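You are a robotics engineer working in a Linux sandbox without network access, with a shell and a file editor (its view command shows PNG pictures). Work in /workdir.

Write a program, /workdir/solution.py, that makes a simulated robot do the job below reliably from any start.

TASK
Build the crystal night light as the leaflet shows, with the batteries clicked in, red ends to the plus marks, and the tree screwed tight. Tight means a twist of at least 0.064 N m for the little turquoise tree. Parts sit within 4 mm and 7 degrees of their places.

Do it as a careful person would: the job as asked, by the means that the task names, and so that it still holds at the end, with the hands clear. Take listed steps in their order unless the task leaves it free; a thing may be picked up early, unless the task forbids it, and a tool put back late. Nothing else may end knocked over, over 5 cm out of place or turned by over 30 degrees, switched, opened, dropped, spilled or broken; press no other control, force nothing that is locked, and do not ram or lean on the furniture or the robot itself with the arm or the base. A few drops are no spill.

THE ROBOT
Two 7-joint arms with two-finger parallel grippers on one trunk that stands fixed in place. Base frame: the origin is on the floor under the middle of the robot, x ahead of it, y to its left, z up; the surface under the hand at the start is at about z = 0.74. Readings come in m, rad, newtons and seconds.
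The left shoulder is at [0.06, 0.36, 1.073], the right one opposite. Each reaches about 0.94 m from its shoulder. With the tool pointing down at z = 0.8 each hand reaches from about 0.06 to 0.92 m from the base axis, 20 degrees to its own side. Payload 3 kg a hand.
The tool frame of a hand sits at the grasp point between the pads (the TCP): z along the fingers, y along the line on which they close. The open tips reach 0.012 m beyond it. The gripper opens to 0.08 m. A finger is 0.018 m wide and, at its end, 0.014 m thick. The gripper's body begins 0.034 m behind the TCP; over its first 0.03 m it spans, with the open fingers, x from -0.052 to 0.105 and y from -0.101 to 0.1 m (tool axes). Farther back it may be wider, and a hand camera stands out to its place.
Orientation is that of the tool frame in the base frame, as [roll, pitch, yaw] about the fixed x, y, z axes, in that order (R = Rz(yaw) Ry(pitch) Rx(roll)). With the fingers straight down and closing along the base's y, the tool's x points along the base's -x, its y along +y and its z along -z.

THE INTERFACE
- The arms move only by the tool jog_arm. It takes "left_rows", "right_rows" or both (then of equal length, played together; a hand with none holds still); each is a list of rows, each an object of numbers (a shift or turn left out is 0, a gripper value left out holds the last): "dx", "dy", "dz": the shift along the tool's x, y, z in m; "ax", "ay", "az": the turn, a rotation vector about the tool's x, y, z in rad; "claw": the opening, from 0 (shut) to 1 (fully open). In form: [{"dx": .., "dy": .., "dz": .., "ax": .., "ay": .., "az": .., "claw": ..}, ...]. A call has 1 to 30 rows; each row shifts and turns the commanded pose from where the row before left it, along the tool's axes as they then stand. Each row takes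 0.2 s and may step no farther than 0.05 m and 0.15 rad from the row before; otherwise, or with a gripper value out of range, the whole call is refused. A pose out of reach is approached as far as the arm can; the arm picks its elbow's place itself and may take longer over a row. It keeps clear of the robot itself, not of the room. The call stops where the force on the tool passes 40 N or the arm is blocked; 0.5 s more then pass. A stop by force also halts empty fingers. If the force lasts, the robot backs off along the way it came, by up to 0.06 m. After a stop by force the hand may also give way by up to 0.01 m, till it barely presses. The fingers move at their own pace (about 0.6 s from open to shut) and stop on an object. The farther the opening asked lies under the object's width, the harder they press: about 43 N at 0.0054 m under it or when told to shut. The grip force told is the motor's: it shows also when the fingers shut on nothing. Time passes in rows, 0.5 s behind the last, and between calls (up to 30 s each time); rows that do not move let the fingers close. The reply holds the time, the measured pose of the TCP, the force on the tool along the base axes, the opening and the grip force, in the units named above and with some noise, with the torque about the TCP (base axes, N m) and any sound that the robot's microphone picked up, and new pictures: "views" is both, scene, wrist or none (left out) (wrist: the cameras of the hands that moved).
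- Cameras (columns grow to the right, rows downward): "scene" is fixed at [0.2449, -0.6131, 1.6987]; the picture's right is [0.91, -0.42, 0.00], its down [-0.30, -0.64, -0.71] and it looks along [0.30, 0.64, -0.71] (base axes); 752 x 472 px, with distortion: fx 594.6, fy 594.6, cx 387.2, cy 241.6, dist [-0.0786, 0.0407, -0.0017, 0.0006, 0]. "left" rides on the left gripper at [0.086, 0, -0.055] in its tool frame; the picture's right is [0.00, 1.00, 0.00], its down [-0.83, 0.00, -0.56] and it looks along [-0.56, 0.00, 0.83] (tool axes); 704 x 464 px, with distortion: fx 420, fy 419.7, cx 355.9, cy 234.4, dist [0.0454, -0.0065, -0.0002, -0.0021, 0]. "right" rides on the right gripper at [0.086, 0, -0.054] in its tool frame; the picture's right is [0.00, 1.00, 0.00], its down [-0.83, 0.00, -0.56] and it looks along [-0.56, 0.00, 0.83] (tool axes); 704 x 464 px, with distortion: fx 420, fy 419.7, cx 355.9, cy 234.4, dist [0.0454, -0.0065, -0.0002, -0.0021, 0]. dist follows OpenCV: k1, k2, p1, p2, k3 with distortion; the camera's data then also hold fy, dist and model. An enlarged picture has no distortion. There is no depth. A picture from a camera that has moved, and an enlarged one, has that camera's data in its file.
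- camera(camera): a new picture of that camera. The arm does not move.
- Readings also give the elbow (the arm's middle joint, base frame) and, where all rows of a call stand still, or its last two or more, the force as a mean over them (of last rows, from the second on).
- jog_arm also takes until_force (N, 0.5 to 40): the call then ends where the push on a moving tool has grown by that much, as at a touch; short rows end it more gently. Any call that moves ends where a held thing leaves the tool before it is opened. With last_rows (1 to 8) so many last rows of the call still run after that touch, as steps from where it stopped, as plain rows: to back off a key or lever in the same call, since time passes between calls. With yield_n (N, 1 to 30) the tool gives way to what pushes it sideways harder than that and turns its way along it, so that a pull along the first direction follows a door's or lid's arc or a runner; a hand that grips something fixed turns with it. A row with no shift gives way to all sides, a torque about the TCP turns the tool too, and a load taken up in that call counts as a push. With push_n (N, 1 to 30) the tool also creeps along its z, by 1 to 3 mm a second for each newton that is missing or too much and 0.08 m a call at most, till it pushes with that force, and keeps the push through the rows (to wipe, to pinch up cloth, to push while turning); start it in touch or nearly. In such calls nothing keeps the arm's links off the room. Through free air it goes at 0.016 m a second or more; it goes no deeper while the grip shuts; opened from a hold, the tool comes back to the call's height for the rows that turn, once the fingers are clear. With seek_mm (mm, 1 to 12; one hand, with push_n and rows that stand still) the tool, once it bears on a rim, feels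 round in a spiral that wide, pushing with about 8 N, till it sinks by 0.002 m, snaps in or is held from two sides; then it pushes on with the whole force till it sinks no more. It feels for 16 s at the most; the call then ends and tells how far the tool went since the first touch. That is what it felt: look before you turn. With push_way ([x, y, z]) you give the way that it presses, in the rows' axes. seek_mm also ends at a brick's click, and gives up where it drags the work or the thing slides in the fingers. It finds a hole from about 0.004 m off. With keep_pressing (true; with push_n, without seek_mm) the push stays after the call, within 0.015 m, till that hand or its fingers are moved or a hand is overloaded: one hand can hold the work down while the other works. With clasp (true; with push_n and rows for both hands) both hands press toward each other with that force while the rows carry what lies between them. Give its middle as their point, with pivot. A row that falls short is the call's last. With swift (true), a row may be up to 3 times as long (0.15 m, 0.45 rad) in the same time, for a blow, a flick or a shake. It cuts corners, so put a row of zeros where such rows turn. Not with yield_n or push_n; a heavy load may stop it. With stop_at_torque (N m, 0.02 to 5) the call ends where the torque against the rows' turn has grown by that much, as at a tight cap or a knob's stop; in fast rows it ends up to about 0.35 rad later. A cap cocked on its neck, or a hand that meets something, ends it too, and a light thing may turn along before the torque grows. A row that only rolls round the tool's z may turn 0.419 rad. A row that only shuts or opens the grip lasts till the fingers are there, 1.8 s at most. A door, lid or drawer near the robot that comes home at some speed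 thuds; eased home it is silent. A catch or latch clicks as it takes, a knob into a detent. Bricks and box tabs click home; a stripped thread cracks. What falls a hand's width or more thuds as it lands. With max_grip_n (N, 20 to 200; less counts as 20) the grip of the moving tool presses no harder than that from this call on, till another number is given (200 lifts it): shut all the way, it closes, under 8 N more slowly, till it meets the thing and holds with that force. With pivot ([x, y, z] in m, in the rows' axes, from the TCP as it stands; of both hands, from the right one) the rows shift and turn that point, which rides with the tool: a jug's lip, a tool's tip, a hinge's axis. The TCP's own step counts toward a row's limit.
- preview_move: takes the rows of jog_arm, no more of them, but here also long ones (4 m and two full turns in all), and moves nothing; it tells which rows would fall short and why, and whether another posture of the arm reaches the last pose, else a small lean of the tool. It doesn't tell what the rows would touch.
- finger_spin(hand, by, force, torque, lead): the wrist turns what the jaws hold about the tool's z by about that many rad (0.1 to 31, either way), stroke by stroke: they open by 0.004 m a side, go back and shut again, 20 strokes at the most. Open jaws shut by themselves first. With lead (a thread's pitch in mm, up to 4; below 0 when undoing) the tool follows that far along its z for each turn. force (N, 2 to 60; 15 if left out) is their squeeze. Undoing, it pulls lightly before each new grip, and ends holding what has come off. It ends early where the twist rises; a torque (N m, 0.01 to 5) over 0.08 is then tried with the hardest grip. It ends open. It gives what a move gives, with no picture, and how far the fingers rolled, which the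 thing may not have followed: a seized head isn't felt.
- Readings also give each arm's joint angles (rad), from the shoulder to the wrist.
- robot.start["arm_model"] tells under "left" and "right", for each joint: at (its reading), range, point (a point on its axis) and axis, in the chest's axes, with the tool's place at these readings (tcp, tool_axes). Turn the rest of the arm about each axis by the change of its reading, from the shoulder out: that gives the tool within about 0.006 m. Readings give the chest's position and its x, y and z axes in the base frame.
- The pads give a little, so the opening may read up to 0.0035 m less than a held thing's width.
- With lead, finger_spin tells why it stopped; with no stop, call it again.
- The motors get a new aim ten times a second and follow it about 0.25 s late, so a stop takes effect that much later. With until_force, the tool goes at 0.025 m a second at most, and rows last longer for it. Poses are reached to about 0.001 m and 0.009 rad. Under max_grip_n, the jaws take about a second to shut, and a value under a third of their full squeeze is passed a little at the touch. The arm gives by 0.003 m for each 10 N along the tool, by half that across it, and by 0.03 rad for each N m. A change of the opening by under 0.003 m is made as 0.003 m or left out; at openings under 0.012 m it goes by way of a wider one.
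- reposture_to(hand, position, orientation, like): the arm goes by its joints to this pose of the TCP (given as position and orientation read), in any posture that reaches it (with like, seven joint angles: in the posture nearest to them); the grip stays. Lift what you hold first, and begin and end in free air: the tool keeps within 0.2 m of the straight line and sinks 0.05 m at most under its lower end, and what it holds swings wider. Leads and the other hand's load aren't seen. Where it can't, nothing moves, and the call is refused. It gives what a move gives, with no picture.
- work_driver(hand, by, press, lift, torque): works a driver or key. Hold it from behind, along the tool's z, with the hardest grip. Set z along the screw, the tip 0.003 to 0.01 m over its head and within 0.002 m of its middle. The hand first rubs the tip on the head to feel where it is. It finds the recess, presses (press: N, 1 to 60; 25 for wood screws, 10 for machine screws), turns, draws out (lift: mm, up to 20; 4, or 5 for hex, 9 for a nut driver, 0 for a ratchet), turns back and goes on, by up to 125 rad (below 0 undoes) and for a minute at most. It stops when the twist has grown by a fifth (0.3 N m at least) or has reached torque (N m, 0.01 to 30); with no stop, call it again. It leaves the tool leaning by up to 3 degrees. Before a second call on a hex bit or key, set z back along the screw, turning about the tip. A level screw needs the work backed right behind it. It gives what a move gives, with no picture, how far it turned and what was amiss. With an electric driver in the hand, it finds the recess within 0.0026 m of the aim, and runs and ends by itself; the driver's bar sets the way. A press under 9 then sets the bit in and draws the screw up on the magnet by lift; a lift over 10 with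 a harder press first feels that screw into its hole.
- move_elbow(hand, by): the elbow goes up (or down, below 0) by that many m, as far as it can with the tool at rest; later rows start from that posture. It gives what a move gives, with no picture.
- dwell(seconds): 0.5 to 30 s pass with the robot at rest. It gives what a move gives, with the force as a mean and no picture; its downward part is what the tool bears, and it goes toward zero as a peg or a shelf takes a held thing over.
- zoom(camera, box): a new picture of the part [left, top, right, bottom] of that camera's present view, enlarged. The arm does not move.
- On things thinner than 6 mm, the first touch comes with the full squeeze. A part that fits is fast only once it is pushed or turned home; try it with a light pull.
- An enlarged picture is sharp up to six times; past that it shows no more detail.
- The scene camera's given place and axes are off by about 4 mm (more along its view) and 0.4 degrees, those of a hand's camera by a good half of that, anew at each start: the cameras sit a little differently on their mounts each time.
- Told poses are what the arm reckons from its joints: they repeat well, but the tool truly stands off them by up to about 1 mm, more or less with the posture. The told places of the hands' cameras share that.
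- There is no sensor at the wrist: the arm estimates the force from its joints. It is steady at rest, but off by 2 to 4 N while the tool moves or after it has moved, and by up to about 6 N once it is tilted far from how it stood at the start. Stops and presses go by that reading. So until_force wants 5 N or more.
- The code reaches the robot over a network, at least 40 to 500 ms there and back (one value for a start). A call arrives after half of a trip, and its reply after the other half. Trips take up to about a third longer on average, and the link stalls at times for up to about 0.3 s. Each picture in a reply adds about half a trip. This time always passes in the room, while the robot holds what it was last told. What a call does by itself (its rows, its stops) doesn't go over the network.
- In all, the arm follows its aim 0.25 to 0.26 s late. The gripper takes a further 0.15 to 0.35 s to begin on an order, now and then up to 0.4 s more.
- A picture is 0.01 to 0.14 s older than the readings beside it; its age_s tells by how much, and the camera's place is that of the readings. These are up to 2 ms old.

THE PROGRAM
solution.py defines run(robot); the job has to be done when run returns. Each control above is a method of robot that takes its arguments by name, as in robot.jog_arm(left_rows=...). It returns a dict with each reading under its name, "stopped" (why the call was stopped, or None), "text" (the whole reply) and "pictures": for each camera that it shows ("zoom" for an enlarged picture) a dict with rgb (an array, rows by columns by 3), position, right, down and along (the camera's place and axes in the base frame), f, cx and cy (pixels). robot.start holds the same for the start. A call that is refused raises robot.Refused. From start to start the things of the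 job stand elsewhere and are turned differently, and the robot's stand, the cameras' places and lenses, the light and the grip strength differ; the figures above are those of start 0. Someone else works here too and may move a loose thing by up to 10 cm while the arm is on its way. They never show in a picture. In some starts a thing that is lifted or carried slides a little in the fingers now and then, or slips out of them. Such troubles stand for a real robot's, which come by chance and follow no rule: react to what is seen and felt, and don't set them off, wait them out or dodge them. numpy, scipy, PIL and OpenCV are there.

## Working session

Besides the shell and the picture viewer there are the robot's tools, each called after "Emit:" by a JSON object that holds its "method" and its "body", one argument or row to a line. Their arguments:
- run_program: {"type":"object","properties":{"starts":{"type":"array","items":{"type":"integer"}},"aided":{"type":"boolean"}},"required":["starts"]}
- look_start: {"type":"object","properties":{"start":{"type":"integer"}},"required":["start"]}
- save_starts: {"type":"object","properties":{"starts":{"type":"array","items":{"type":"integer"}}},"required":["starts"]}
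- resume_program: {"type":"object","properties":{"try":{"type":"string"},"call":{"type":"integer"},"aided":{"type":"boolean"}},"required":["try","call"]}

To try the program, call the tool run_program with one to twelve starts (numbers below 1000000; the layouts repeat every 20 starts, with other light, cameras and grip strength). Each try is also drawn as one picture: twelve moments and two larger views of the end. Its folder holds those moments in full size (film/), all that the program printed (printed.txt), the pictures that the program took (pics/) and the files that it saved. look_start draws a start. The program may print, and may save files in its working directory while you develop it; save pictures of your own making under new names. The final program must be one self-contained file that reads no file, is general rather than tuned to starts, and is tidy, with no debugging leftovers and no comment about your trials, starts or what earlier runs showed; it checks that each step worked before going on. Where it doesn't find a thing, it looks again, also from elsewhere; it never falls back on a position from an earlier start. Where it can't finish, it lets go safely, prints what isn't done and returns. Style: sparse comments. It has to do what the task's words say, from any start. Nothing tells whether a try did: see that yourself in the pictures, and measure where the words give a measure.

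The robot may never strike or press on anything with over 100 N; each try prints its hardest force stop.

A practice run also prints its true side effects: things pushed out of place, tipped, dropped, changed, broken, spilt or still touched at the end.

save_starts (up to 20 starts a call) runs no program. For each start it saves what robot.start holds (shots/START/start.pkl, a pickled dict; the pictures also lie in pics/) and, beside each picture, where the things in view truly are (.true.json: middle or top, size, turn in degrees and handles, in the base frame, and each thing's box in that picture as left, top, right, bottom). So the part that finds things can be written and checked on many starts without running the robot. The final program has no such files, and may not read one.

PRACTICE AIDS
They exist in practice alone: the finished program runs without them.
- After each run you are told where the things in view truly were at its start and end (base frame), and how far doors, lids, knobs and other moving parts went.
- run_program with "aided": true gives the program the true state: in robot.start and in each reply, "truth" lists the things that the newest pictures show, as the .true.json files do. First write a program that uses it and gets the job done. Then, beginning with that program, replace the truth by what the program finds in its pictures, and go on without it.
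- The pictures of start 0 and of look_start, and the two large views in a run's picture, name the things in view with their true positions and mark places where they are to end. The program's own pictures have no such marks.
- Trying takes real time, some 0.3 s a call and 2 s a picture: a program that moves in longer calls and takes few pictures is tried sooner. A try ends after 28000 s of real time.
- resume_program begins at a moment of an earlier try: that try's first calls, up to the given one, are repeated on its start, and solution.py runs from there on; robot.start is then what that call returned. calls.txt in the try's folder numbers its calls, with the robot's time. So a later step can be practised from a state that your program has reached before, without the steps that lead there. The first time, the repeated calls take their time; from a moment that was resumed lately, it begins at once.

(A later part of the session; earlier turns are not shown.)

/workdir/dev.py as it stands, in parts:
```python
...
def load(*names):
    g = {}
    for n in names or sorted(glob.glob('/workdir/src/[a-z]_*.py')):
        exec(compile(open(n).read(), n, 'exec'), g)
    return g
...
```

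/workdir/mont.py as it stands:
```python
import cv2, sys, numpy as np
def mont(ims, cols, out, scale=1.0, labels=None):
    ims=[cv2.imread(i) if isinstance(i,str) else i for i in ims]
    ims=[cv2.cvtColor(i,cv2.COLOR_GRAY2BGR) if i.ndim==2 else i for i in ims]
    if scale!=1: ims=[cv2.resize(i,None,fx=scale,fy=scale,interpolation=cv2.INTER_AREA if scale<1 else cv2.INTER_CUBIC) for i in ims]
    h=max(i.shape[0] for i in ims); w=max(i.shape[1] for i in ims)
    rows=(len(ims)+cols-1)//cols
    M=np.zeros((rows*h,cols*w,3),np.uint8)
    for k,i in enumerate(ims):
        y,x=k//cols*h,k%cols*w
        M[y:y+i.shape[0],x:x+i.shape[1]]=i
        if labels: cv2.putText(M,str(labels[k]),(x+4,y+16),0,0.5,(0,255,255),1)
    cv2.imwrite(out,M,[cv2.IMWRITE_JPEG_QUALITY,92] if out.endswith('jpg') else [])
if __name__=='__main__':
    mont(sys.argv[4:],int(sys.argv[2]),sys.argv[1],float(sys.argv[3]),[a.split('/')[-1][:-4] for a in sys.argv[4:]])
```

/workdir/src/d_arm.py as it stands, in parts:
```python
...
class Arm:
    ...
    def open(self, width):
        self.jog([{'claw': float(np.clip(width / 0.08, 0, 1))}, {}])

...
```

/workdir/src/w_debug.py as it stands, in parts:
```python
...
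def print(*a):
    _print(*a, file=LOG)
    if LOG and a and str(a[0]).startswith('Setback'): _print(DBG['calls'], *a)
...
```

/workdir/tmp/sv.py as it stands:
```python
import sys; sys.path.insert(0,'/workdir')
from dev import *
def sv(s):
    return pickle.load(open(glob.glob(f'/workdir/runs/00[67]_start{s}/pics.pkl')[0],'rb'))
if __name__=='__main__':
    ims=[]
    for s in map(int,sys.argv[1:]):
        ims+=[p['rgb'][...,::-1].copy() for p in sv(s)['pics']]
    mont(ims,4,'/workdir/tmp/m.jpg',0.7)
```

```bash
cd /workdir && ls runs/041_start70 | head -50; cat lg.sh; cat tmp/ck.py; grep -n "calibration\|Setback" runs/041_start70/log.txt | head -20; grep -h calibration runs/0[234]*/log.txt | head -70
```

```text
calls.txt
ck.pkl
film
film.png
log.txt
ov_027_0.jpg
ov_027_1.jpg
ov_027_2.jpg
ov_027_3.jpg
ov_064_4.jpg
ov_064_5.jpg
ov_064_6.jpg
ov_064_7.jpg
ov_091_10.jpg
ov_091_11.jpg
ov_091_8.jpg
ov_091_9.jpg
ov_118_12.jpg
ov_118_13.jpg
ov_118_14.jpg
ov_118_15.jpg
ov_145_16.jpg
ov_145_17.jpg
ov_145_18.jpg
ov_145_19.jpg
ov_172_20.jpg
ov_172_21.jpg
ov_172_22.jpg
ov_172_23.jpg
ov_199_24.jpg
ov_199_25.jpg
ov_199_26.jpg
ov_199_27.jpg
ov_226_28.jpg
ov_226_29.jpg
ov_226_30.jpg
ov_226_31.jpg
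ov_253_32.jpg
ov_253_33.jpg
ov_253_34.jpg
ov_253_35.jpg
ov_280_36.jpg
ov_280_37.jpg
ov_280_38.jpg
ov_280_39.jpg
ov_317_40.jpg
ov_317_41.jpg
ov_317_42.jpg
ov_317_43.jpg
ov_344_44.jpg
#!/bin/bash
# lg.sh run [from to]: log without call lines unless range given
for x in $(ls -d /workdir/runs/$1*/log.txt); do echo "## $x"
if [ -z "$2" ]; then grep -v '^\.\.\.' $x | grep -v '^$' | grep -vE '^  [0-9]+ t=' | cut -c1-200
else awk -v a=$2 -v b=$3 '/^  [0-9]+ t=/{n=$1} n>=a&&n<=b' $x | grep -v '^\.\.\.' | grep -v '^$' | grep -vE 'jog 1 views|^     ' | sed 's/(the readings.*measured one//; s/stops so far.*//; s/the force on the tool passed its limit at/LIMIT/' | cut -c1-${W:-240}; fi; done
import sys; sys.path.insert(0,'/workdir'); sys.path.insert(0,'/workdir/tmp')
from sv import *
import os
g=load(*sorted(glob.glob('/workdir/src/[a-w]_*.py'))); globals().update(g)
class R: pass
def state(run,call=None):
    f=glob.glob(f'/workdir/runs/{run}*/ck.pkl')[0]; ck=pickle.load(open(f,'rb'))
    r=R(); r.start=sv(int(f.split('start')[1].split('/')[0])%20)['start']; b=Builder(r); restore(b,ck[call or max(ck)]); return b
def pic(run,n):
    f=glob.glob(f'/workdir/runs/{run}*/pics/{n:03d}_left.png')[0]; d=json.load(open(f[:-3]+'json')); d['rgb']=cv2.imread(f)[...,::-1]; return d
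def calls(run):
    """my call number -> picture number, for wrist looks"""
    d=glob.glob(f'/workdir/runs/{run}*/')[0]
    mine=[int(l.split()[0]) for l in open(d+'log.txt') if re.match(r'  \d+ t=.*views=wrist',l)]
    pics=sorted(int(os.path.basename(f)[:3]) for f in glob.glob(d+'pics/*_left.png'))
    return dict(zip(mine[::-1],pics[::-1]))
def view(run,call,b,over=False):
    d=glob.glob(f'/workdir/runs/{run}*/')[0]
    line=[l for l in open(d+'log.txt') if l.startswith(f'  {call} t=')][0]
    p=pic(run,calls(run)[call]); C=pose(p['position'],Rotation.from_matrix(np.column_stack([p['right'],p['down'],p['along']])).as_matrix())
    T=C@inv(CAMERA); T[:3,3]=np.array(re.search(r'p=\[(.*?)\]',line)[1].split(),float)*MM
    w=float(re.search(r' w=([\d.]+)',line)[1])*MM
    v=View(p,T,b.arm.mount,[Box(s,T,2*MM) for s in finger_solids(w)]); v.balance(b.arm.grey)
    if over:
        s=b.scene; px=v.project(grid(range(50,400,8),range(-600,-30,8),[0])+(s.front,s.left,s.table)); px=px[v.frames(px)&pick_pixels(v.clear,px)]
        v.balance(np.median(pick_pixels(v.rgb,px),0))
    return v
49:[27] calibration [-0.8  -1.64  1.33 -1.58 -3.08 -0.28 -0.08  3.68  0.    0.    0.   -2.86] [0.49 0.22 0.36 0.26]
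50:Setback: the views of the base disagree
110:[64] calibration [-1.15 -1.25  1.16 -0.61 -0.47 -1.33 -0.96  4.21  0.    0.    0.    0.92] [0.47 0.22 0.38 0.29]
111:Setback: the views of the base disagree
159:[91] calibration [-0.57 -0.95  2.3  -0.07 -1.55  0.15  0.15  2.57  0.    0.    0.   -4.39] [0.5  0.16 0.34 0.33]
160:Setback: the views of the base disagree
208:[118] calibration [-0.69 -1.32  1.48 -0.84 -1.25  0.16  0.02  3.45  0.    0.    0.   -1.08] [0.48 0.21 0.36 0.3 ]
209:Setback: the views of the base disagree
259:[145] calibration [-0.93 -1.28  1.1  -1.59 -1.23 -3.29 -1.16  3.48  0.    0.    0.    0.1 ] [0.47 0.22 0.37 0.29]
260:Setback: the views of the base disagree
309:[172] calibration [-0.83 -1.31  1.1  -1.17 -2.07  0.33 -0.21  2.54  0.    0.    0.    0.22] [0.47 0.22 0.32 0.28]
310:Setback: the views of the base disagree
359:[199] calibration [-0.6  -1.58  1.4  -1.15 -2.63 -1.   -0.24  3.4   0.    0.    0.    0.26] [0.46 0.18 0.33 0.28]
360:Setback: the views of the base disagree
410:[226] calibration [-1.08 -1.36  1.65 -2.16 -0.1  -1.87 -1.07  3.73  0.    0.    0.    2.04] [0.48 0.21 0.35 0.29]
411:Setback: the views of the base disagree
461:[253] calibration [-0.54 -1.31  0.89 -1.52 -1.77 -0.29 -0.12  2.89  0.    0.    0.   -1.25] [0.45 0.21 0.35 0.3 ]
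462:Setback: the views of the base disagree
510:[280] calibration [-0.51 -1.14  1.78 -0.67 -2.97  0.07 -0.47  3.74  0.    0.    0.   -0.3 ] [0.48 0.19 0.36 0.27]
511:Setback: the views of the base disagree
[24] calibration [ 0.27 -0.42 -1.22  0.41  1.47  0.66 -1.52 -0.62  0.    0.    0.   -0.13] [0.71 0.9  0.78 0.88]
[25] calibration [ 0.01 -0.6   2.73  2.46  3.03  1.78 -1.15 -1.93  0.    0.    0.    3.61] [0.3  0.92 0.84 0.95]
[24] calibration [-0.14 -2.07 -1.35  0.44 -0.54 -3.34  0.89  3.02  0.    0.    0.    5.21] [0.75 0.93 0.84 0.93]
[25] calibration [-0.89 -1.32  1.6  -3.1  -3.    2.1  -2.08 -1.12  0.    0.    0.   -2.08] [0.79 0.92 0.93 0.94]
[23] calibration [-1.3  -0.61  5.54 -0.71 -3.6  -2.06  1.44  1.31  0.    0.    0.   17.87] [0.66 0.94 0.84 0.92]
[23] calibration [-2.97  0.28  1.57  2.57 -1.59 -0.67 -0.05  4.59  0.    0.    0.    0.16] [0.78 0.91 0.85 0.77]
[23] calibration [-0.06 -0.65  2.57  2.11  2.39 -1.6  -0.08  1.72  0.    0.    0.    2.26] [0.64 0.9  0.86 0.9 ]
[23] calibration [ 0.08 -0.92  0.94  0.43  2.86 -1.32 -1.59  0.25  0.    0.    0.    0.71] [0.75 0.93 0.88 0.92]
[30] calibration [-0.15  0.25 -1.72  0.44 -0.49  1.15 -0.22 -0.22  0.    0.    0.   -5.83] [0.04 0.02 0.02 0.02]
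[58] calibration [ 0.39 -0.4  -1.2   0.53  1.53 -0.14 -0.82 -0.73  0.    0.    0.    0.13] [0.57 0.91 0.75 0.92]
[27] calibration [-0.02 -2.28 -1.54 -0.11 -0.69 -1.92  1.19  2.44  0.    0.    0.    1.33] [0.81 0.93 0.86 0.9 ]
[32] calibration [-0.83 -1.42  1.74 -3.33 -3.44  1.29 -2.04 -1.07  0.    0.    0.   -1.91] [0.8  0.92 0.92 0.79]
[28] calibration [-2.75  1.36 -1.39  1.25 -3.6  -1.63  4.12 -0.16  0.    0.    0.    1.06] [0.77 0.94 0.78 0.89]
[28] calibration [-0.45 -0.35  6.85 -4.48 -1.46  1.85  3.07 -3.92  0.    0.    0.    1.45] [0.81 0.92 0.93 0.91]
[28] calibration [ 0.13 -0.74  3.89  4.71  0.9  -1.33  1.68 -3.1   0.    0.    0.    0.02] [0.78 0.89 0.81 0.91]
[27] calibration [ 0.01 -2.2  -1.5   0.59 -1.3  -1.62  0.85  2.55  0.    0.    0.    1.3 ] [0.81 0.93 0.86 0.89]
[32] calibration [-0.66 -1.11  1.84 -1.94 -3.21  1.45 -2.09 -1.02  0.    0.    0.    1.6 ] [0.79 0.91 0.92 0.81]
[29] calibration [ 2.01 -1.04  2.08 -0.49  0.69 -3.27 -0.95  0.94  0.    0.    0.   -0.36] [0.75 0.9  0.85 0.79]
[31] calibration [-0.47 -0.16  5.7   1.33 -0.9  -1.04  3.53  0.38  0.    0.    0.    0.93] [0.79 0.95 0.82 0.8 ]
[33] calibration [-0.32 -4.1   1.16 -2.03 -0.28 -1.72  1.51 -2.13  0.    0.    0.   -2.06] [0.74 0.91 0.78 0.5 ]
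[29] calibration [ 1.14 -3.45  0.09  0.3   0.69  0.76 -1.65 -3.95  0.    0.    0.    2.15] [0.77 0.93 0.8  0.92]
[31] calibration [ 0.3  -0.64 -1.28 -0.93  1.97  0.62 -1.5  -0.36  0.    0.    0.   -1.89] [0.55 0.9  0.77 0.93]
[109] calibration [ 0.01 -1.55  3.81  2.79 -2.41 -0.67  0.59 -1.12  0.    0.    0.    1.37] [0.79 0.93 0.78 0.9 ]
[39] calibration [-0.8  -1.18  1.59 -2.59 -2.82 -0.03 -1.73 -0.82  0.    0.    0.   -0.66] [0.79 0.94 0.94 0.87]
[32] calibration [-0.38  0.15  5.55  2.46 -0.88 -0.66  3.13  0.14  0.    0.    0.    2.08] [0.8  0.96 0.82 0.92]
[34] calibration [-0.28 -3.69  1.18  0.32 -0.82 -1.52  1.87 -2.05  0.    0.    0.    1.23] [0.75 0.91 0.79 0.73]
[28] calibration [ 0.12  0.22 -0.83  2.05  0.57  1.69 -0.61  0.64  0.    0.    0.   -4.33] [0.01 0.01 0.02 0.02]
[55] calibration [-1.35 -1.34 -1.45  1.55  0.82  1.68 -2.33 -0.91  0.    0.    0.   -3.82] [0.81 0.86 0.82 0.92]
[29] calibration [ 0.9  -0.92  6.56 -2.5  -0.76  0.44  1.85  2.22  0.    0.    0.    3.56] [0.77 0.94 0.73 0.8 ]
[31] calibration [-0.3  -0.99 -2.84 -2.49 -0.24 -0.77 -0.15 -0.53  0.    0.    0.   -0.56] [0.81 0.9  0.8  0.93]
[111] calibration [ 0.47 -0.66  0.66 -0.21  3.   -0.53  0.02 -1.05  0.    0.    0.   -0.19] [0.8  0.88 0.78 0.9 ]
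[29] calibration [ 0.29 -1.93  0.48 -1.09  3.88  0.35  1.59 -2.01  0.    0.    0.   -0.94] [0.78 0.96 0.88 0.93]
[28] calibration [ 0.93 -1.39  2.3  -1.55 -0.68  0.97 -0.19  0.33  0.    0.    0.    1.16] [0.77 0.9  0.82 0.91]
[30] calibration [ 0.61 -3.62  2.27  0.7  -1.29  0.12  2.57  0.76  0.    0.    0.   -0.27] [0.75 0.91 0.83 0.86]
[27] calibration [-0.56 -1.57 -5.41 -2.28 -2.35 -0.46  0.08  0.95  0.    0.    0.    4.37] [0.57 0.93 0.66 0.92]
[104] calibration [ 0.47 -0.61  1.36  0.81  0.3  -1.17  0.66 -0.86  0.    0.    0.   -1.32] [0.83 0.92 0.87 0.76]
[32] calibration [ 1.72 -2.4  -0.83  0.45 -1.01 -1.18  0.52  2.97  0.    0.    0.    1.23] [0.79 0.9  0.87 0.88]
[29] calibration [-0.07  2.07  3.45 -2.33 -0.87 -0.22 -1.61 -3.73  0.    0.    0.    0.63] [0.78 0.95 0.84 0.87]
[29] calibration [-0.62  0.76  1.99 -0.45  0.93  0.93  0.72  1.38  0.    0.    0.    0.21] [0.4  0.95 0.82 0.92]
[27] calibration [ 0.18 -0.4  -0.22 -1.16  0.77  0.45 -0.1  -0.6   0.    0.    0.   -3.9 ] [0.78 0.94 0.81 0.82]
[29] calibration [-0.8  -0.43  3.62 -0.55  0.76 -1.17 -2.01 -1.01  0.    0.    0.    3.32] [0.76 0.91 0.82 0.79]
[29] calibration [ 1.41 -1.66  6.26  0.53  0.6  -2.76  0.17 -2.04  0.    0.    0.   -0.31] [0.76 0.93 0.89 0.91]
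[28] calibration [-0.01  1.78  1.72  0.23  0.16 -0.86  0.21  1.83  0.    0.    0.    4.85] [0.67 0.95 0.84 0.9 ]
[29] calibration [-1.46 -2.17  3.1  -2.08  1.07  2.69 -0.1  -1.88  0.    0.    0.   -4.39] [0.67 0.94 0.86 0.84]
[28] calibration [-0.23  0.79  3.85  0.37  2.74  0.77 -0.33  0.37  0.    0.    0.    0.79] [0.78 0.9  0.89 0.9 ]
[30] calibration [-2.18  1.21  0.73 -0.47  0.12 -0.16  0.94 -2.63  0.    0.    0.    8.22] [0.73 0.92 0.84 0.81]
[31] calibration [-0.06 -0.86 -3.41  0.13 -0.54 -0.15 -0.82 -1.92  0.    0.    0.    0.14] [0.79 0.92 0.81 0.92]
[37] calibration [-0.04 -0.94  2.18 -3.69  1.71 -0.32 -0.11  2.54  0.    0.    0.   -3.88] [0.73 0.94 0.86 0.52]
[29] calibration [ 1.58 -0.38  0.32 -2.68  2.02  1.08 -2.71  1.04  0.    0.    0.   -2.91] [0.77 0.91 0.82 0.74]
[27] calibration [-1.13 -0.56  3.32 -0.16  0.42  0.32 -1.58  1.03  0.    0.    0.    4.93] [0.82 0.92 0.85 0.93]
[106] calibration [ 1.81  0.49 -0.07 -1.97 -0.78  0.19 -0.71  1.33  0.    0.    0.   -1.66] [0.81 0.93 0.86 0.84]
[28] calibration [ 0.08 -0.75  0.53 -1.95 -4.36 -1.78  0.09 -2.6   0.    0.    0.   -0.52] [0.77 0.93 0.87 0.89]
[30] calibration [-1.12 -0.56 -4.27  1.73 -1.62  0.61  0.29 -2.67  0.    0.    0.   -5.26] [0.77 0.92 0.77 0.89]
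[29] calibration [ 0.6  -0.01  4.21 -0.91 -0.74 -2.95 -1.67 -1.83  0.    0.    0.    2.23] [0.68 0.95 0.89 0.94]
[28] calibration [ 1.14  0.24  4.19 -2.82  5.19 -1.18 -2.58  1.64  0.    0.    0.    3.98] [0.75 0.92 0.88 0.91]
[28] calibration [ 0.08 -0.6   0.62 -0.81 -3.64 -1.89 -0.23 -2.12  0.    0.    0.    2.37] [0.69 0.93 0.86 0.92]
[29] calibration [ 0.53 -0.2   4.24 -0.9  -1.11 -2.34 -2.12 -1.72  0.    0.    0.    1.53] [0.79 0.95 0.9  0.76]
[28] calibration [ 1.16  0.24  4.25 -2.93  4.88 -0.98 -2.53  2.3   0.    0.    0.    1.09] [0.72 0.92 0.88 0.93]
[29] calibration [-1.1  -0.88 -1.82 -0.84  0.09  0.56  1.34  1.43  0.    0.    0.   -2.06] [0.73 0.93 0.89 0.93]
[34] calibration [-1.49 -2.85  2.26  0.28 -1.08  2.35 -2.9  -3.11  0.    0.    0.   -3.54] [0.62 0.93 0.86 0.85]
[40] calibration [-0.09 -1.85 -2.84 -0.9   4.35  0.29 -3.53 -1.73  0.    0.    0.    1.48] [0.77 0.94 0.79 0.91]
[31] calibration [-2.52 -0.48  1.82  3.92  0.82  1.19  2.02 -1.97  0.    0.    0.    0.95] [0.81 0.94 0.81 0.91]
[126] calibration [ 2.18 -1.19  3.8  -1.35 -0.35  0.94 -0.91 -2.4   0.    0.    0.   -1.99] [0.61 0.93 0.78 0.78]
[38] calibration [ 0.22 -3.15  0.87 -0.37  1.12  1.23  2.41 -0.05  0.    0.    0.   -2.28] [0.8  0.95 0.86 0.84]
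[40] calibration [ 0.88 -0.19  3.27 -0.43  0.98  1.54 -0.67  0.33  0.    0.    0.    0.03] [0.78 0.9  0.84 0.9 ]
[38] calibration [-2.79 -1.33  1.21 -0.26  0.99  1.52  1.26  2.49  0.    0.    0.   -1.76] [0.79 0.93 0.86 0.87]
[65] calibration [-0.36 -0.29  4.34 -0.12 -0.22  0.77 -1.95 -0.9   0.    0.    0.    1.36] [0.   0.02 0.02 0.01]
[123] calibration [-0.12 -2.35  3.47 -1.53 -0.07  1.57 -2.48 -0.85  0.    0.    0.   -2.31] [0.83 0.93 0.91 0.82]
[197] calibration [ 2.38 -3.19  2.86 -0.    1.38 -0.26 -1.36 -0.59  0.    0.    0.   -3.49] [0.73 0.9  0.83 0.86]
[36] calibration [-0.02  1.45 -3.4  -2.44 -3.45  1.7  -0.35 -1.87  0.    0.    0.    0.01] [0.71 0.9  0.86 0.92]
```

```bash
cd /workdir && cat runs/041_start70/printed.txt | tail -30; ls runs/041_start70/pics | head -30; cat runs/041_start70/pics/000_left.json; cat start0/pics/000_left.json
```

```text
27 Setback: the views of the base disagree
64 Setback: the views of the base disagree
91 Setback: the views of the base disagree
118 Setback: the views of the base disagree
145 Setback: the views of the base disagree
172 Setback: the views of the base disagree
199 Setback: the views of the base disagree
226 Setback: the views of the base disagree
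253 Setback: the views of the base disagree
280 Setback: the views of the base disagree
317 Setback: the views of the base disagree
344 Setback: the views of the base disagree
371 Setback: the views of the base disagree
408 Setback: the views of the base disagree
435 Setback: the views of the base disagree
000_left.json
000_left.png
000_right.json
000_right.png
000_scene.json
000_scene.png
004_left.json
004_left.png
008_left.json
008_left.png
010_left.json
010_left.png
013_left.json
013_left.png
016_left.json
016_left.png
018_left.json
018_left.png
022_left.json
022_left.png
026_left.json
026_left.png
031_left.json
031_left.png
035_left.json
035_left.png
039_left.json
039_left.png
042_left.json
042_left.png
{"position": [0.443, 0.3702, 1.0754], "right": [0.0005, 1.0, 0.0013], "down": [0.8263, -0.0011, 0.5632], "along": [0.5632, 0.0008, -0.8263], "f": 420.0, "cx": 355.9, "cy": 234.4, "fy": 419.7, "dist": [0.0454, -0.0065, -0.0002, -0.0021, 0], "model": "radial", "age_s": 0.025}{"position": [0.366, 0.3577, 1.1251], "right": [0.0003, 1.0, -0.0015], "down": [0.8261, 0.0006, 0.5635], "along": [0.5636, -0.0014, -0.8261], "f": 420.0, "cx": 355.9, "cy": 234.4, "fy": 419.7, "dist": [0.0454, -0.0065, -0.0002, -0.0021, 0], "model": "radial", "age_s": 0.03}
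```

```bash
cd /workdir && python mont.py tmp/m.png 2 1.0 runs/041_start70/ov_027_0.jpg runs/041_start70/ov_027_1.jpg runs/041_start70/ov_027_2.jpg runs/041_start70/ov_027_3.jpg && sed -n 1,75p runs/041_start70/log.txt | cut -c1-220; ls shots
```

```text
  1 t=2.9 rep R0  p=[ 445.9 -505.1 1121.2] F=[ 1.2  0.5 -1.5] w=80.0 g=0  q=-0.34,-0.45,-0.01,2.40,-0.01,1.19,-0.35 way=0.84  
  2 t=5.2 rep L0  p=[ 410.5  320.  1116. ] F=[-0.5  0.8 -0.7] w=80.0 g=0  q=-0.21,-0.24,0.27,2.18,0.09,1.79,0.03 way=0.88  
  3 t=6.3 jog L1 views=wrist p=[ 410.5  320.2 1115.8] F=[-0.7  0.8 -0.4] w=80.0 g=0    
  4 t=9.2 rep L0  p=[ 488.3  331.2 1325.4] F=[-0.5  0.6 -0.6] w=80.0 g=0 dq=0.22 q=0.18,0.02,-0.17,1.34,0.12,2.27,0.03 way=0.84  
  5 t=11.5 rep L0  p=[ 563.   340.2 1130.1] F=[-0.6  0.4 -0.4] w=80.0 g=0  q=0.95,0.08,-0.95,1.81,0.07,1.62,-0.01 way=0.77  
  6 t=12.6 jog L1 views=wrist p=[ 563.   340.2 1129.9] F=[-0.5  0.6 -0.9] w=80.0 g=0    
  7 t=15.5 rep L0  p=[ 508.6  302.2 1136.7] F=[ 0.7  0.2 -0.4] w=80.0 g=0  q=0.15,-0.08,-0.04,1.95,0.04,1.66,0.11 way=0.90  
  8 t=16.6 jog L1 views=wrist p=[ 508.6  302.1 1136.6] F=[ 0.6  0.3 -0.2] w=80.0 g=0    
  9 t=19.1 rep L0  p=[ 687.3  341.6 1142.8] F=[0.8 0.4 0. ] w=80.0 g=0  q=0.04,0.44,-0.01,1.23,0.01,1.75,0.02 way=0.72  
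  10 t=20.2 jog L1 views=wrist p=[ 687.   341.5 1143.3] F=[ 1.  -0.1 -0.1] w=80.0 g=0    
  11 t=22.3 rep L0  p=[ 616.9   20.3 1143.1] F=[ 0.4 -0.6 -0.2] w=80.0 g=0  q=0.47,0.52,0.04,1.12,0.12,1.75,0.52 way=0.50  
  12 t=23.4 jog L1 views=wrist p=[ 617.2   22.1 1143.2] F=[ 0.2 -0.1  0.1] w=80.0 g=0    
  13 t=25.1 rep L0  p=[ 508.2  -38.5 1137.3] F=[0.2 0.4 0.8] w=80.0 g=0  q=0.61,0.34,0.04,1.41,0.22,1.70,0.64 way=0.28  
  14 t=26.2 jog L1 views=wrist p=[ 508.7  -37.9 1136.9] F=[ 0.  -0.1 -0.3] w=80.0 g=0    
[14] twins base [0.37 0.39 0.28 0.36] [0.   0.63 0.02 0.  ]
[14] fallen cover 0.76 [554. 406. 785.] L1
[14] fallen case 0.65 [730. 402. 832.] L0
[14] twins board [0.64 0.57] [0.06 0.58]
[14] twins board [0.26 0.14] [0.31 0.  ]
[14] twins board [0.2  0.09] [0.   0.21]
[14] twins board [0.91 0.86] [0.   0.85]
[14] twins board [0.91 0.86] [0.   0.85]
[14] twins board [0.96 0.81] [0.85 0.  ]
[14] twins board [0.96 0.81] [0.85 0.  ]
[14] twins board [0.76 0.59] [0.55 0.3 ]
[14] twins board [0.91 0.85] [0.   0.85]
[14] twins board [0.91 0.86] [0.   0.85]
[14] twins board [0.65 0.53] [0.39 0.18]
[14] twins board [0.91 0.86] [0.   0.85]
[14] twins board [0.79 0.66] [0.67 0.18]
[14] twins board [0.73 0.68] [0.24 0.61]
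[14] twins board [0.84 0.68] [0.76 0.  ]
[14] fallen board 0.63 [417. 347. 755.] L0
[14] fallen battery 0.75 [363. 186. 755.] L90 0.70 [ 427. -113.  747.] L90 0.68 [390. 345. 757.] L89
[14] fallen crystal 0.77 [591.  74. 767.] L1 0.69 [360.  96. 768.] L0 0.68 [402. -49. 767.] L1 0.41 [409. 132. 759.] L0
  15 t=58.4 rep L0  p=[490.2 -69.3 897.6] F=[0.2 1.  0.2] w=80.0 g=0  q=1.10,0.47,-0.46,1.96,0.89,0.96,-0.06 way=0.74  
  16 t=60.5 rep L0  p=[501.  203.1 839.8] F=[ 0.8 -0.6 -0.7] w=80.0 g=0  q=1.62,0.57,-0.99,2.51,1.59,0.20,-0.78 way=0.76  
  17 t=61.6 jog L1 views=wrist p=[501.3 202.2 839.6] F=[ 0.5 -0.4 -1. ] w=80.0 g=0    
  18 t=64.3 rep L0  p=[523.8 187.7 822.6] F=[ 0.2  0.8 -1.2] w=80.0 g=0  q=1.26,0.47,-0.77,2.43,1.00,0.34,0.24 way=1.00  
  19 t=66.7 rep L0  p=[542.4 203.7 833.4] F=[ 0.2  1.  -1.1] w=80.0 g=0  q=0.97,0.39,-0.61,2.35,0.47,0.50,1.20 way=0.97  
  20 t=67.8 jog L1 views=wrist p=[542.4 203.6 833.4] F=[ 0.3  0.7 -1.2] w=80.0 g=0    
  21 t=70.2 rep L0  p=[538.5 204.3 824.6] F=[-0.9 -0.3 -0.6] w=80.0 g=0  q=0.79,0.37,-0.44,2.36,0.34,0.49,0.48 way=0.72  
  22 t=72.1 rep L0  p=[538.8 203.3 825. ] F=[ 0.9  0.7 -1.3] w=80.0 g=0  q=0.52,0.34,-0.19,2.36,0.14,0.48,-0.19 way=0.67  
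  23 t=74.2 rep L0  p=[542.7 200.8 833.2] F=[-0.7  1.1 -1. ] w=80.0 g=0  q=0.32,0.32,0.00,2.37,0.00,0.46,-0.91 way=0.72  
  24 t=75.3 jog L1 views=wrist p=[542.8 200.7 833.1] F=[-0.8  0.6 -1.1] w=80.0 g=0    
  25 t=77.4 rep L0  p=[548.7 203.3 867.4] F=[-0.1  1.4 -0.5] w=80.0 g=0  q=0.31,0.30,-0.01,2.23,0.06,0.79,-0.34 way=0.56  
  26 t=79.2 rep L0  p=[545.4 202.  915.4] F=[ 1.1 -0.4 -0.4] w=80.0 g=0  q=0.28,0.28,0.00,2.08,0.11,1.12,0.22 way=0.56  
  27 t=80.3 jog L1 views=wrist p=[545.5 202.1 915.4] F=[ 1.4 -0.6 -0.7] w=80.0 g=0    
[27] calibration [-0.8  -1.64  1.33 -1.58 -3.08 -0.28 -0.08  3.68  0.    0.    0.   -2.86] [0.49 0.22 0.36 0.26]
Setback: the views of the base disagree
  28 t=82.9 rep R0  p=[ 445.4 -504.6 1120.7] F=[-1.  -0.9 -0.5] w=80.0 g=0  q=-0.34,-0.45,-0.02,2.40,-0.01,1.19,-0.35 way=0.00  
  29 t=85.1 rep L0  p=[ 530.   362.8 1116.4] F=[0.7 0.  0.3] w=80.0 g=0  q=0.02,0.13,-0.03,1.75,0.00,1.86,-0.01 way=0.74  
  30 t=86.2 jog L1 views=wrist p=[ 530.3  362.5 1116.1] F=[ 0.8 -0.4  0.1] w=80.0 g=0    
  31 t=88.5 rep L0  p=[ 683.8  381.9 1129.8] F=[ 0.5 -0.4 -1. ] w=80.0 g=0  q=-0.00,0.47,-0.04,1.21,0.00,1.79,-0.04 way=0.54  
  32 t=89.5 jog L1 views=wrist p=[ 683.3  381.9 1129.9] F=[ 0.9  0.2 -0.5] w=80.0 g=0    
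  33 t=91.8 rep L0  p=[ 554.7  230.8 1069.3] F=[1.9 0.2 0.6] w=80.0 g=0  q=0.15,0.22,0.06,1.74,0.09,1.69,0.20 way=0.53  
  34 t=92.9 jog L1 views=wrist p=[ 554.6  230.8 1069.1] F=[1.6 0.5 0.3] w=80.0 g=0    
  35 t=95.1 rep L0  p=[ 702.5  271.  1080.3] F=[-0.4  1.1  0. ] w=80.0 g=0  q=0.11,0.55,0.02,1.22,0.03,1.69,0.13 way=0.53  
  36 t=96.1 jog L1 views=wrist p=[ 702.2  270.8 1080.8] F=[-0.4  1.2  0.1] w=80.0 g=0    
  37 t=98.1 rep L0  p=[ 631.3  -50.4 1080.8] F=[-0.5  0.1 -0.6] w=80.0 g=0  q=0.55,0.80,0.04,0.81,0.14,1.80,0.60 way=0.47  
  38 t=99.2 jog L1 views=wrist p=[ 632.3  -49.1 1081. ] F=[-1.  -0.2 -0.7] w=80.0 g=0    
  39 t=100.9 rep L0  p=[ 554.3 -109.7 1069.3] F=[-0.7  0.4 -1.5] w=80.0 g=0  q=0.60,0.85,0.12,0.77,0.25,1.92,0.73 way=0.14  
  40 t=102.0 jog L1 views=wrist p=[ 554.7 -109.1 1069.5] F=[-0.1 -0.1 -0.7] w=80.0 g=0    
[40] twins base [0.35 0.29 0.24 0.28] [0.  0.5 0.  0. ]
[40] twins base [0.24 0.11 0.13 0.11] [0.   0.06 0.   0.  ]
[40] fallen cover 0.73 [555. 403. 787.] L2
[40] fallen case 0.73 [730. 401. 833.] L0
[40] twins board [0.6  0.52] [0.04 0.74]
[40] twins board [0.22 0.13] [0.43 0.  ]
[40] twins board [0.17 0.06] [0. 0.]
[40] twins board [0.87 0.82] [0.   0.83]
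[40] twins board [0.87 0.82] [0.   0.83]
[40] twins board [0.92 0.77] [0.83 0.  ]
[40] twins board [0.7  0.59] [0.65 0.13]
[40] twins board [0.69 0.58] [0.65 0.17]
0
1
10
11
12
13
14
15
16
17
18
19
2
3
4
5
6
7
8
9
```

View /workdir/tmp/m.png

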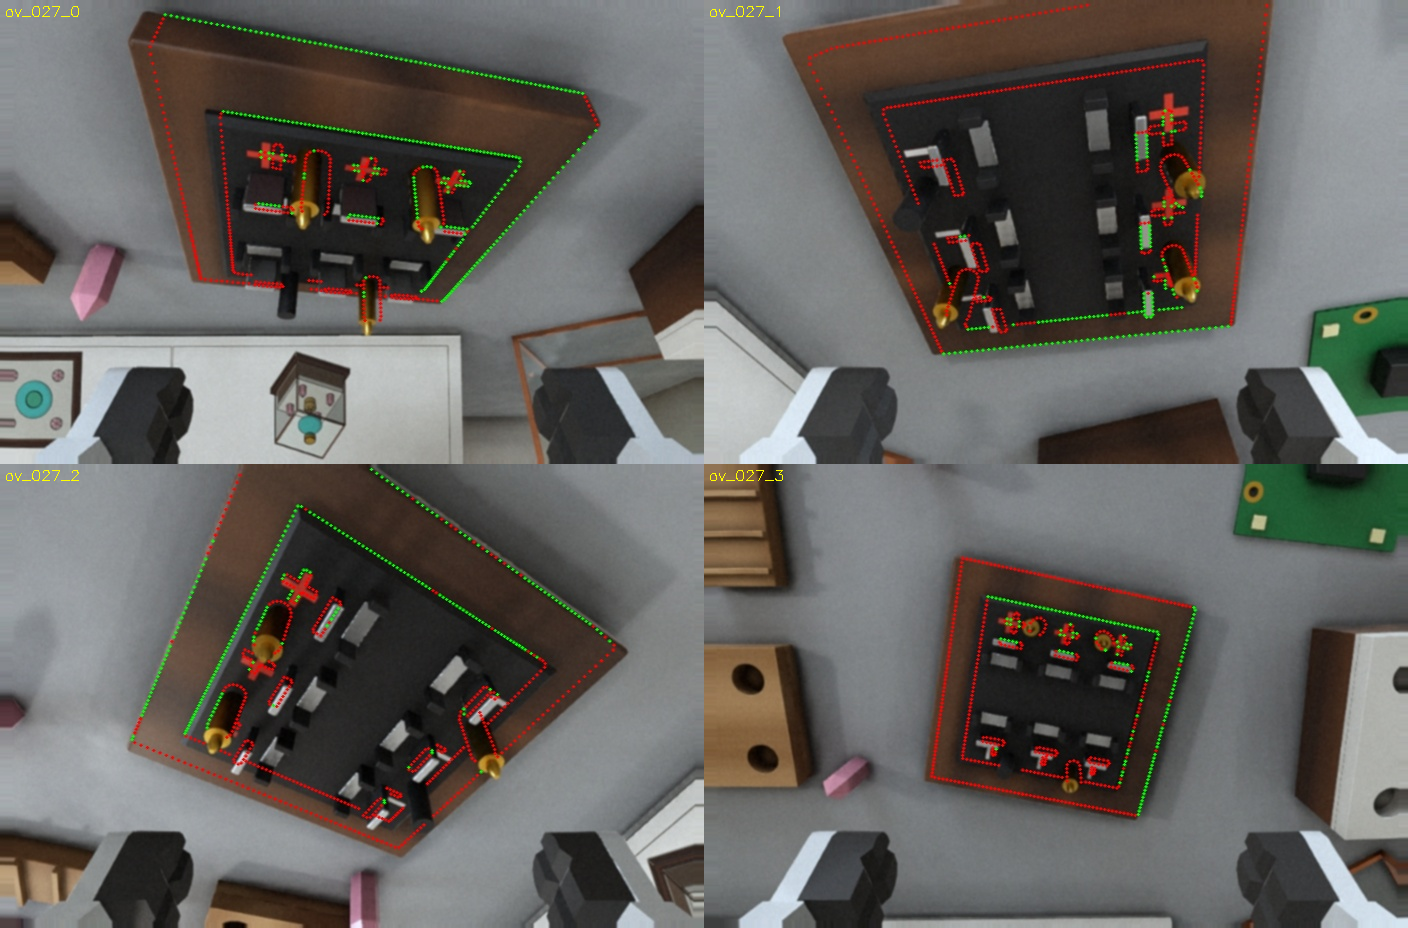

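Emit:
{"method": "save_starts", "body": {
  "starts": [70,50,30]
}}

```text
shots/70: start.pkl, pics/000_scene.true.json, pics/000_right.true.json, pics/000_left.true.json
shots/50: start.pkl, pics/000_scene.true.json, pics/000_right.true.json, pics/000_left.true.json
shots/30: start.pkl, pics/000_scene.true.json, pics/000_right.true.json, pics/000_left.true.json
```

```bash
cd /workdir && python - <<'E'
import json,pickle,numpy as np
for s in (70,50,30,10):
    t=json.load(open(f'shots/{s}/pics/000_scene.true.json'))
    st=pickle.load(open(f'shots/{s}/start.pkl','rb'))
    t=t if isinstance(t,list) else t.get('things',t)
    print(s, st['chest position'], st['left_position'])
    for x in t[:30]:
        if x['name'] in('weighted lamp base','lamp cover','green lamp board','clear case'): print('   ',x['name'],x.get('centre'),x.get('size'),x.get('yaw'))
E
python mont.py tmp/m.png 2 0.8 shots/70/pics/000_left.png shots/50/pics/000_left.png shots/30/pics/000_left.png shots/10/pics/000_left.png
```

```text
70 [-0.0001, 0.0001, 1.0728] [0.5275, 0.3697, 1.0217]
    weighted lamp base [0.543, 0.196, 0.764] [0.132, 0.132, 0.048] 168.0
    green lamp board [0.419, 0.345, 0.746] [0.09, 0.08, 0.012] -96.0
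    lamp cover [0.557, 0.403, 0.775] [0.108, 0.108, 0.071] 2.0
    clear case [0.732, 0.4, 0.822] [0.116, 0.116, 0.164] -146.0
50 [-0.0001, 0.0002, 1.0731] [0.3488, 0.3375, 1.068]
    weighted lamp base [0.543, 0.196, 0.764] [0.132, 0.132, 0.048] 168.0
    green lamp board [0.418, 0.345, 0.746] [0.09, 0.08, 0.012] -96.0
    lamp cover [0.556, 0.403, 0.775] [0.108, 0.108, 0.071] 2.0
    clear case [0.732, 0.4, 0.822] [0.116, 0.116, 0.164] -146.0
30 [-0.0, 0.0001, 1.073] [0.4577, 0.3209, 1.0214]
    weighted lamp base [0.543, 0.196, 0.764] [0.132, 0.132, 0.048] 168.0
    green lamp board [0.418, 0.345, 0.746] [0.09, 0.08, 0.012] -96.0
    lamp cover [0.556, 0.403, 0.775] [0.108, 0.108, 0.071] 2.0
    clear case [0.732, 0.4, 0.822] [0.116, 0.116, 0.164] -146.0
10 [-0.0001, -0.0001, 1.0729] [0.4453, 0.4341, 1.0829]
    weighted lamp base [0.543, 0.196, 0.764] [0.132, 0.132, 0.048] 168.0
    green lamp board [0.419, 0.345, 0.746] [0.09, 0.08, 0.012] -96.0
    lamp cover [0.557, 0.403, 0.775] [0.108, 0.108, 0.071] 2.0
    clear case [0.732, 0.4, 0.822] [0.116, 0.116, 0.164] -146.0
```

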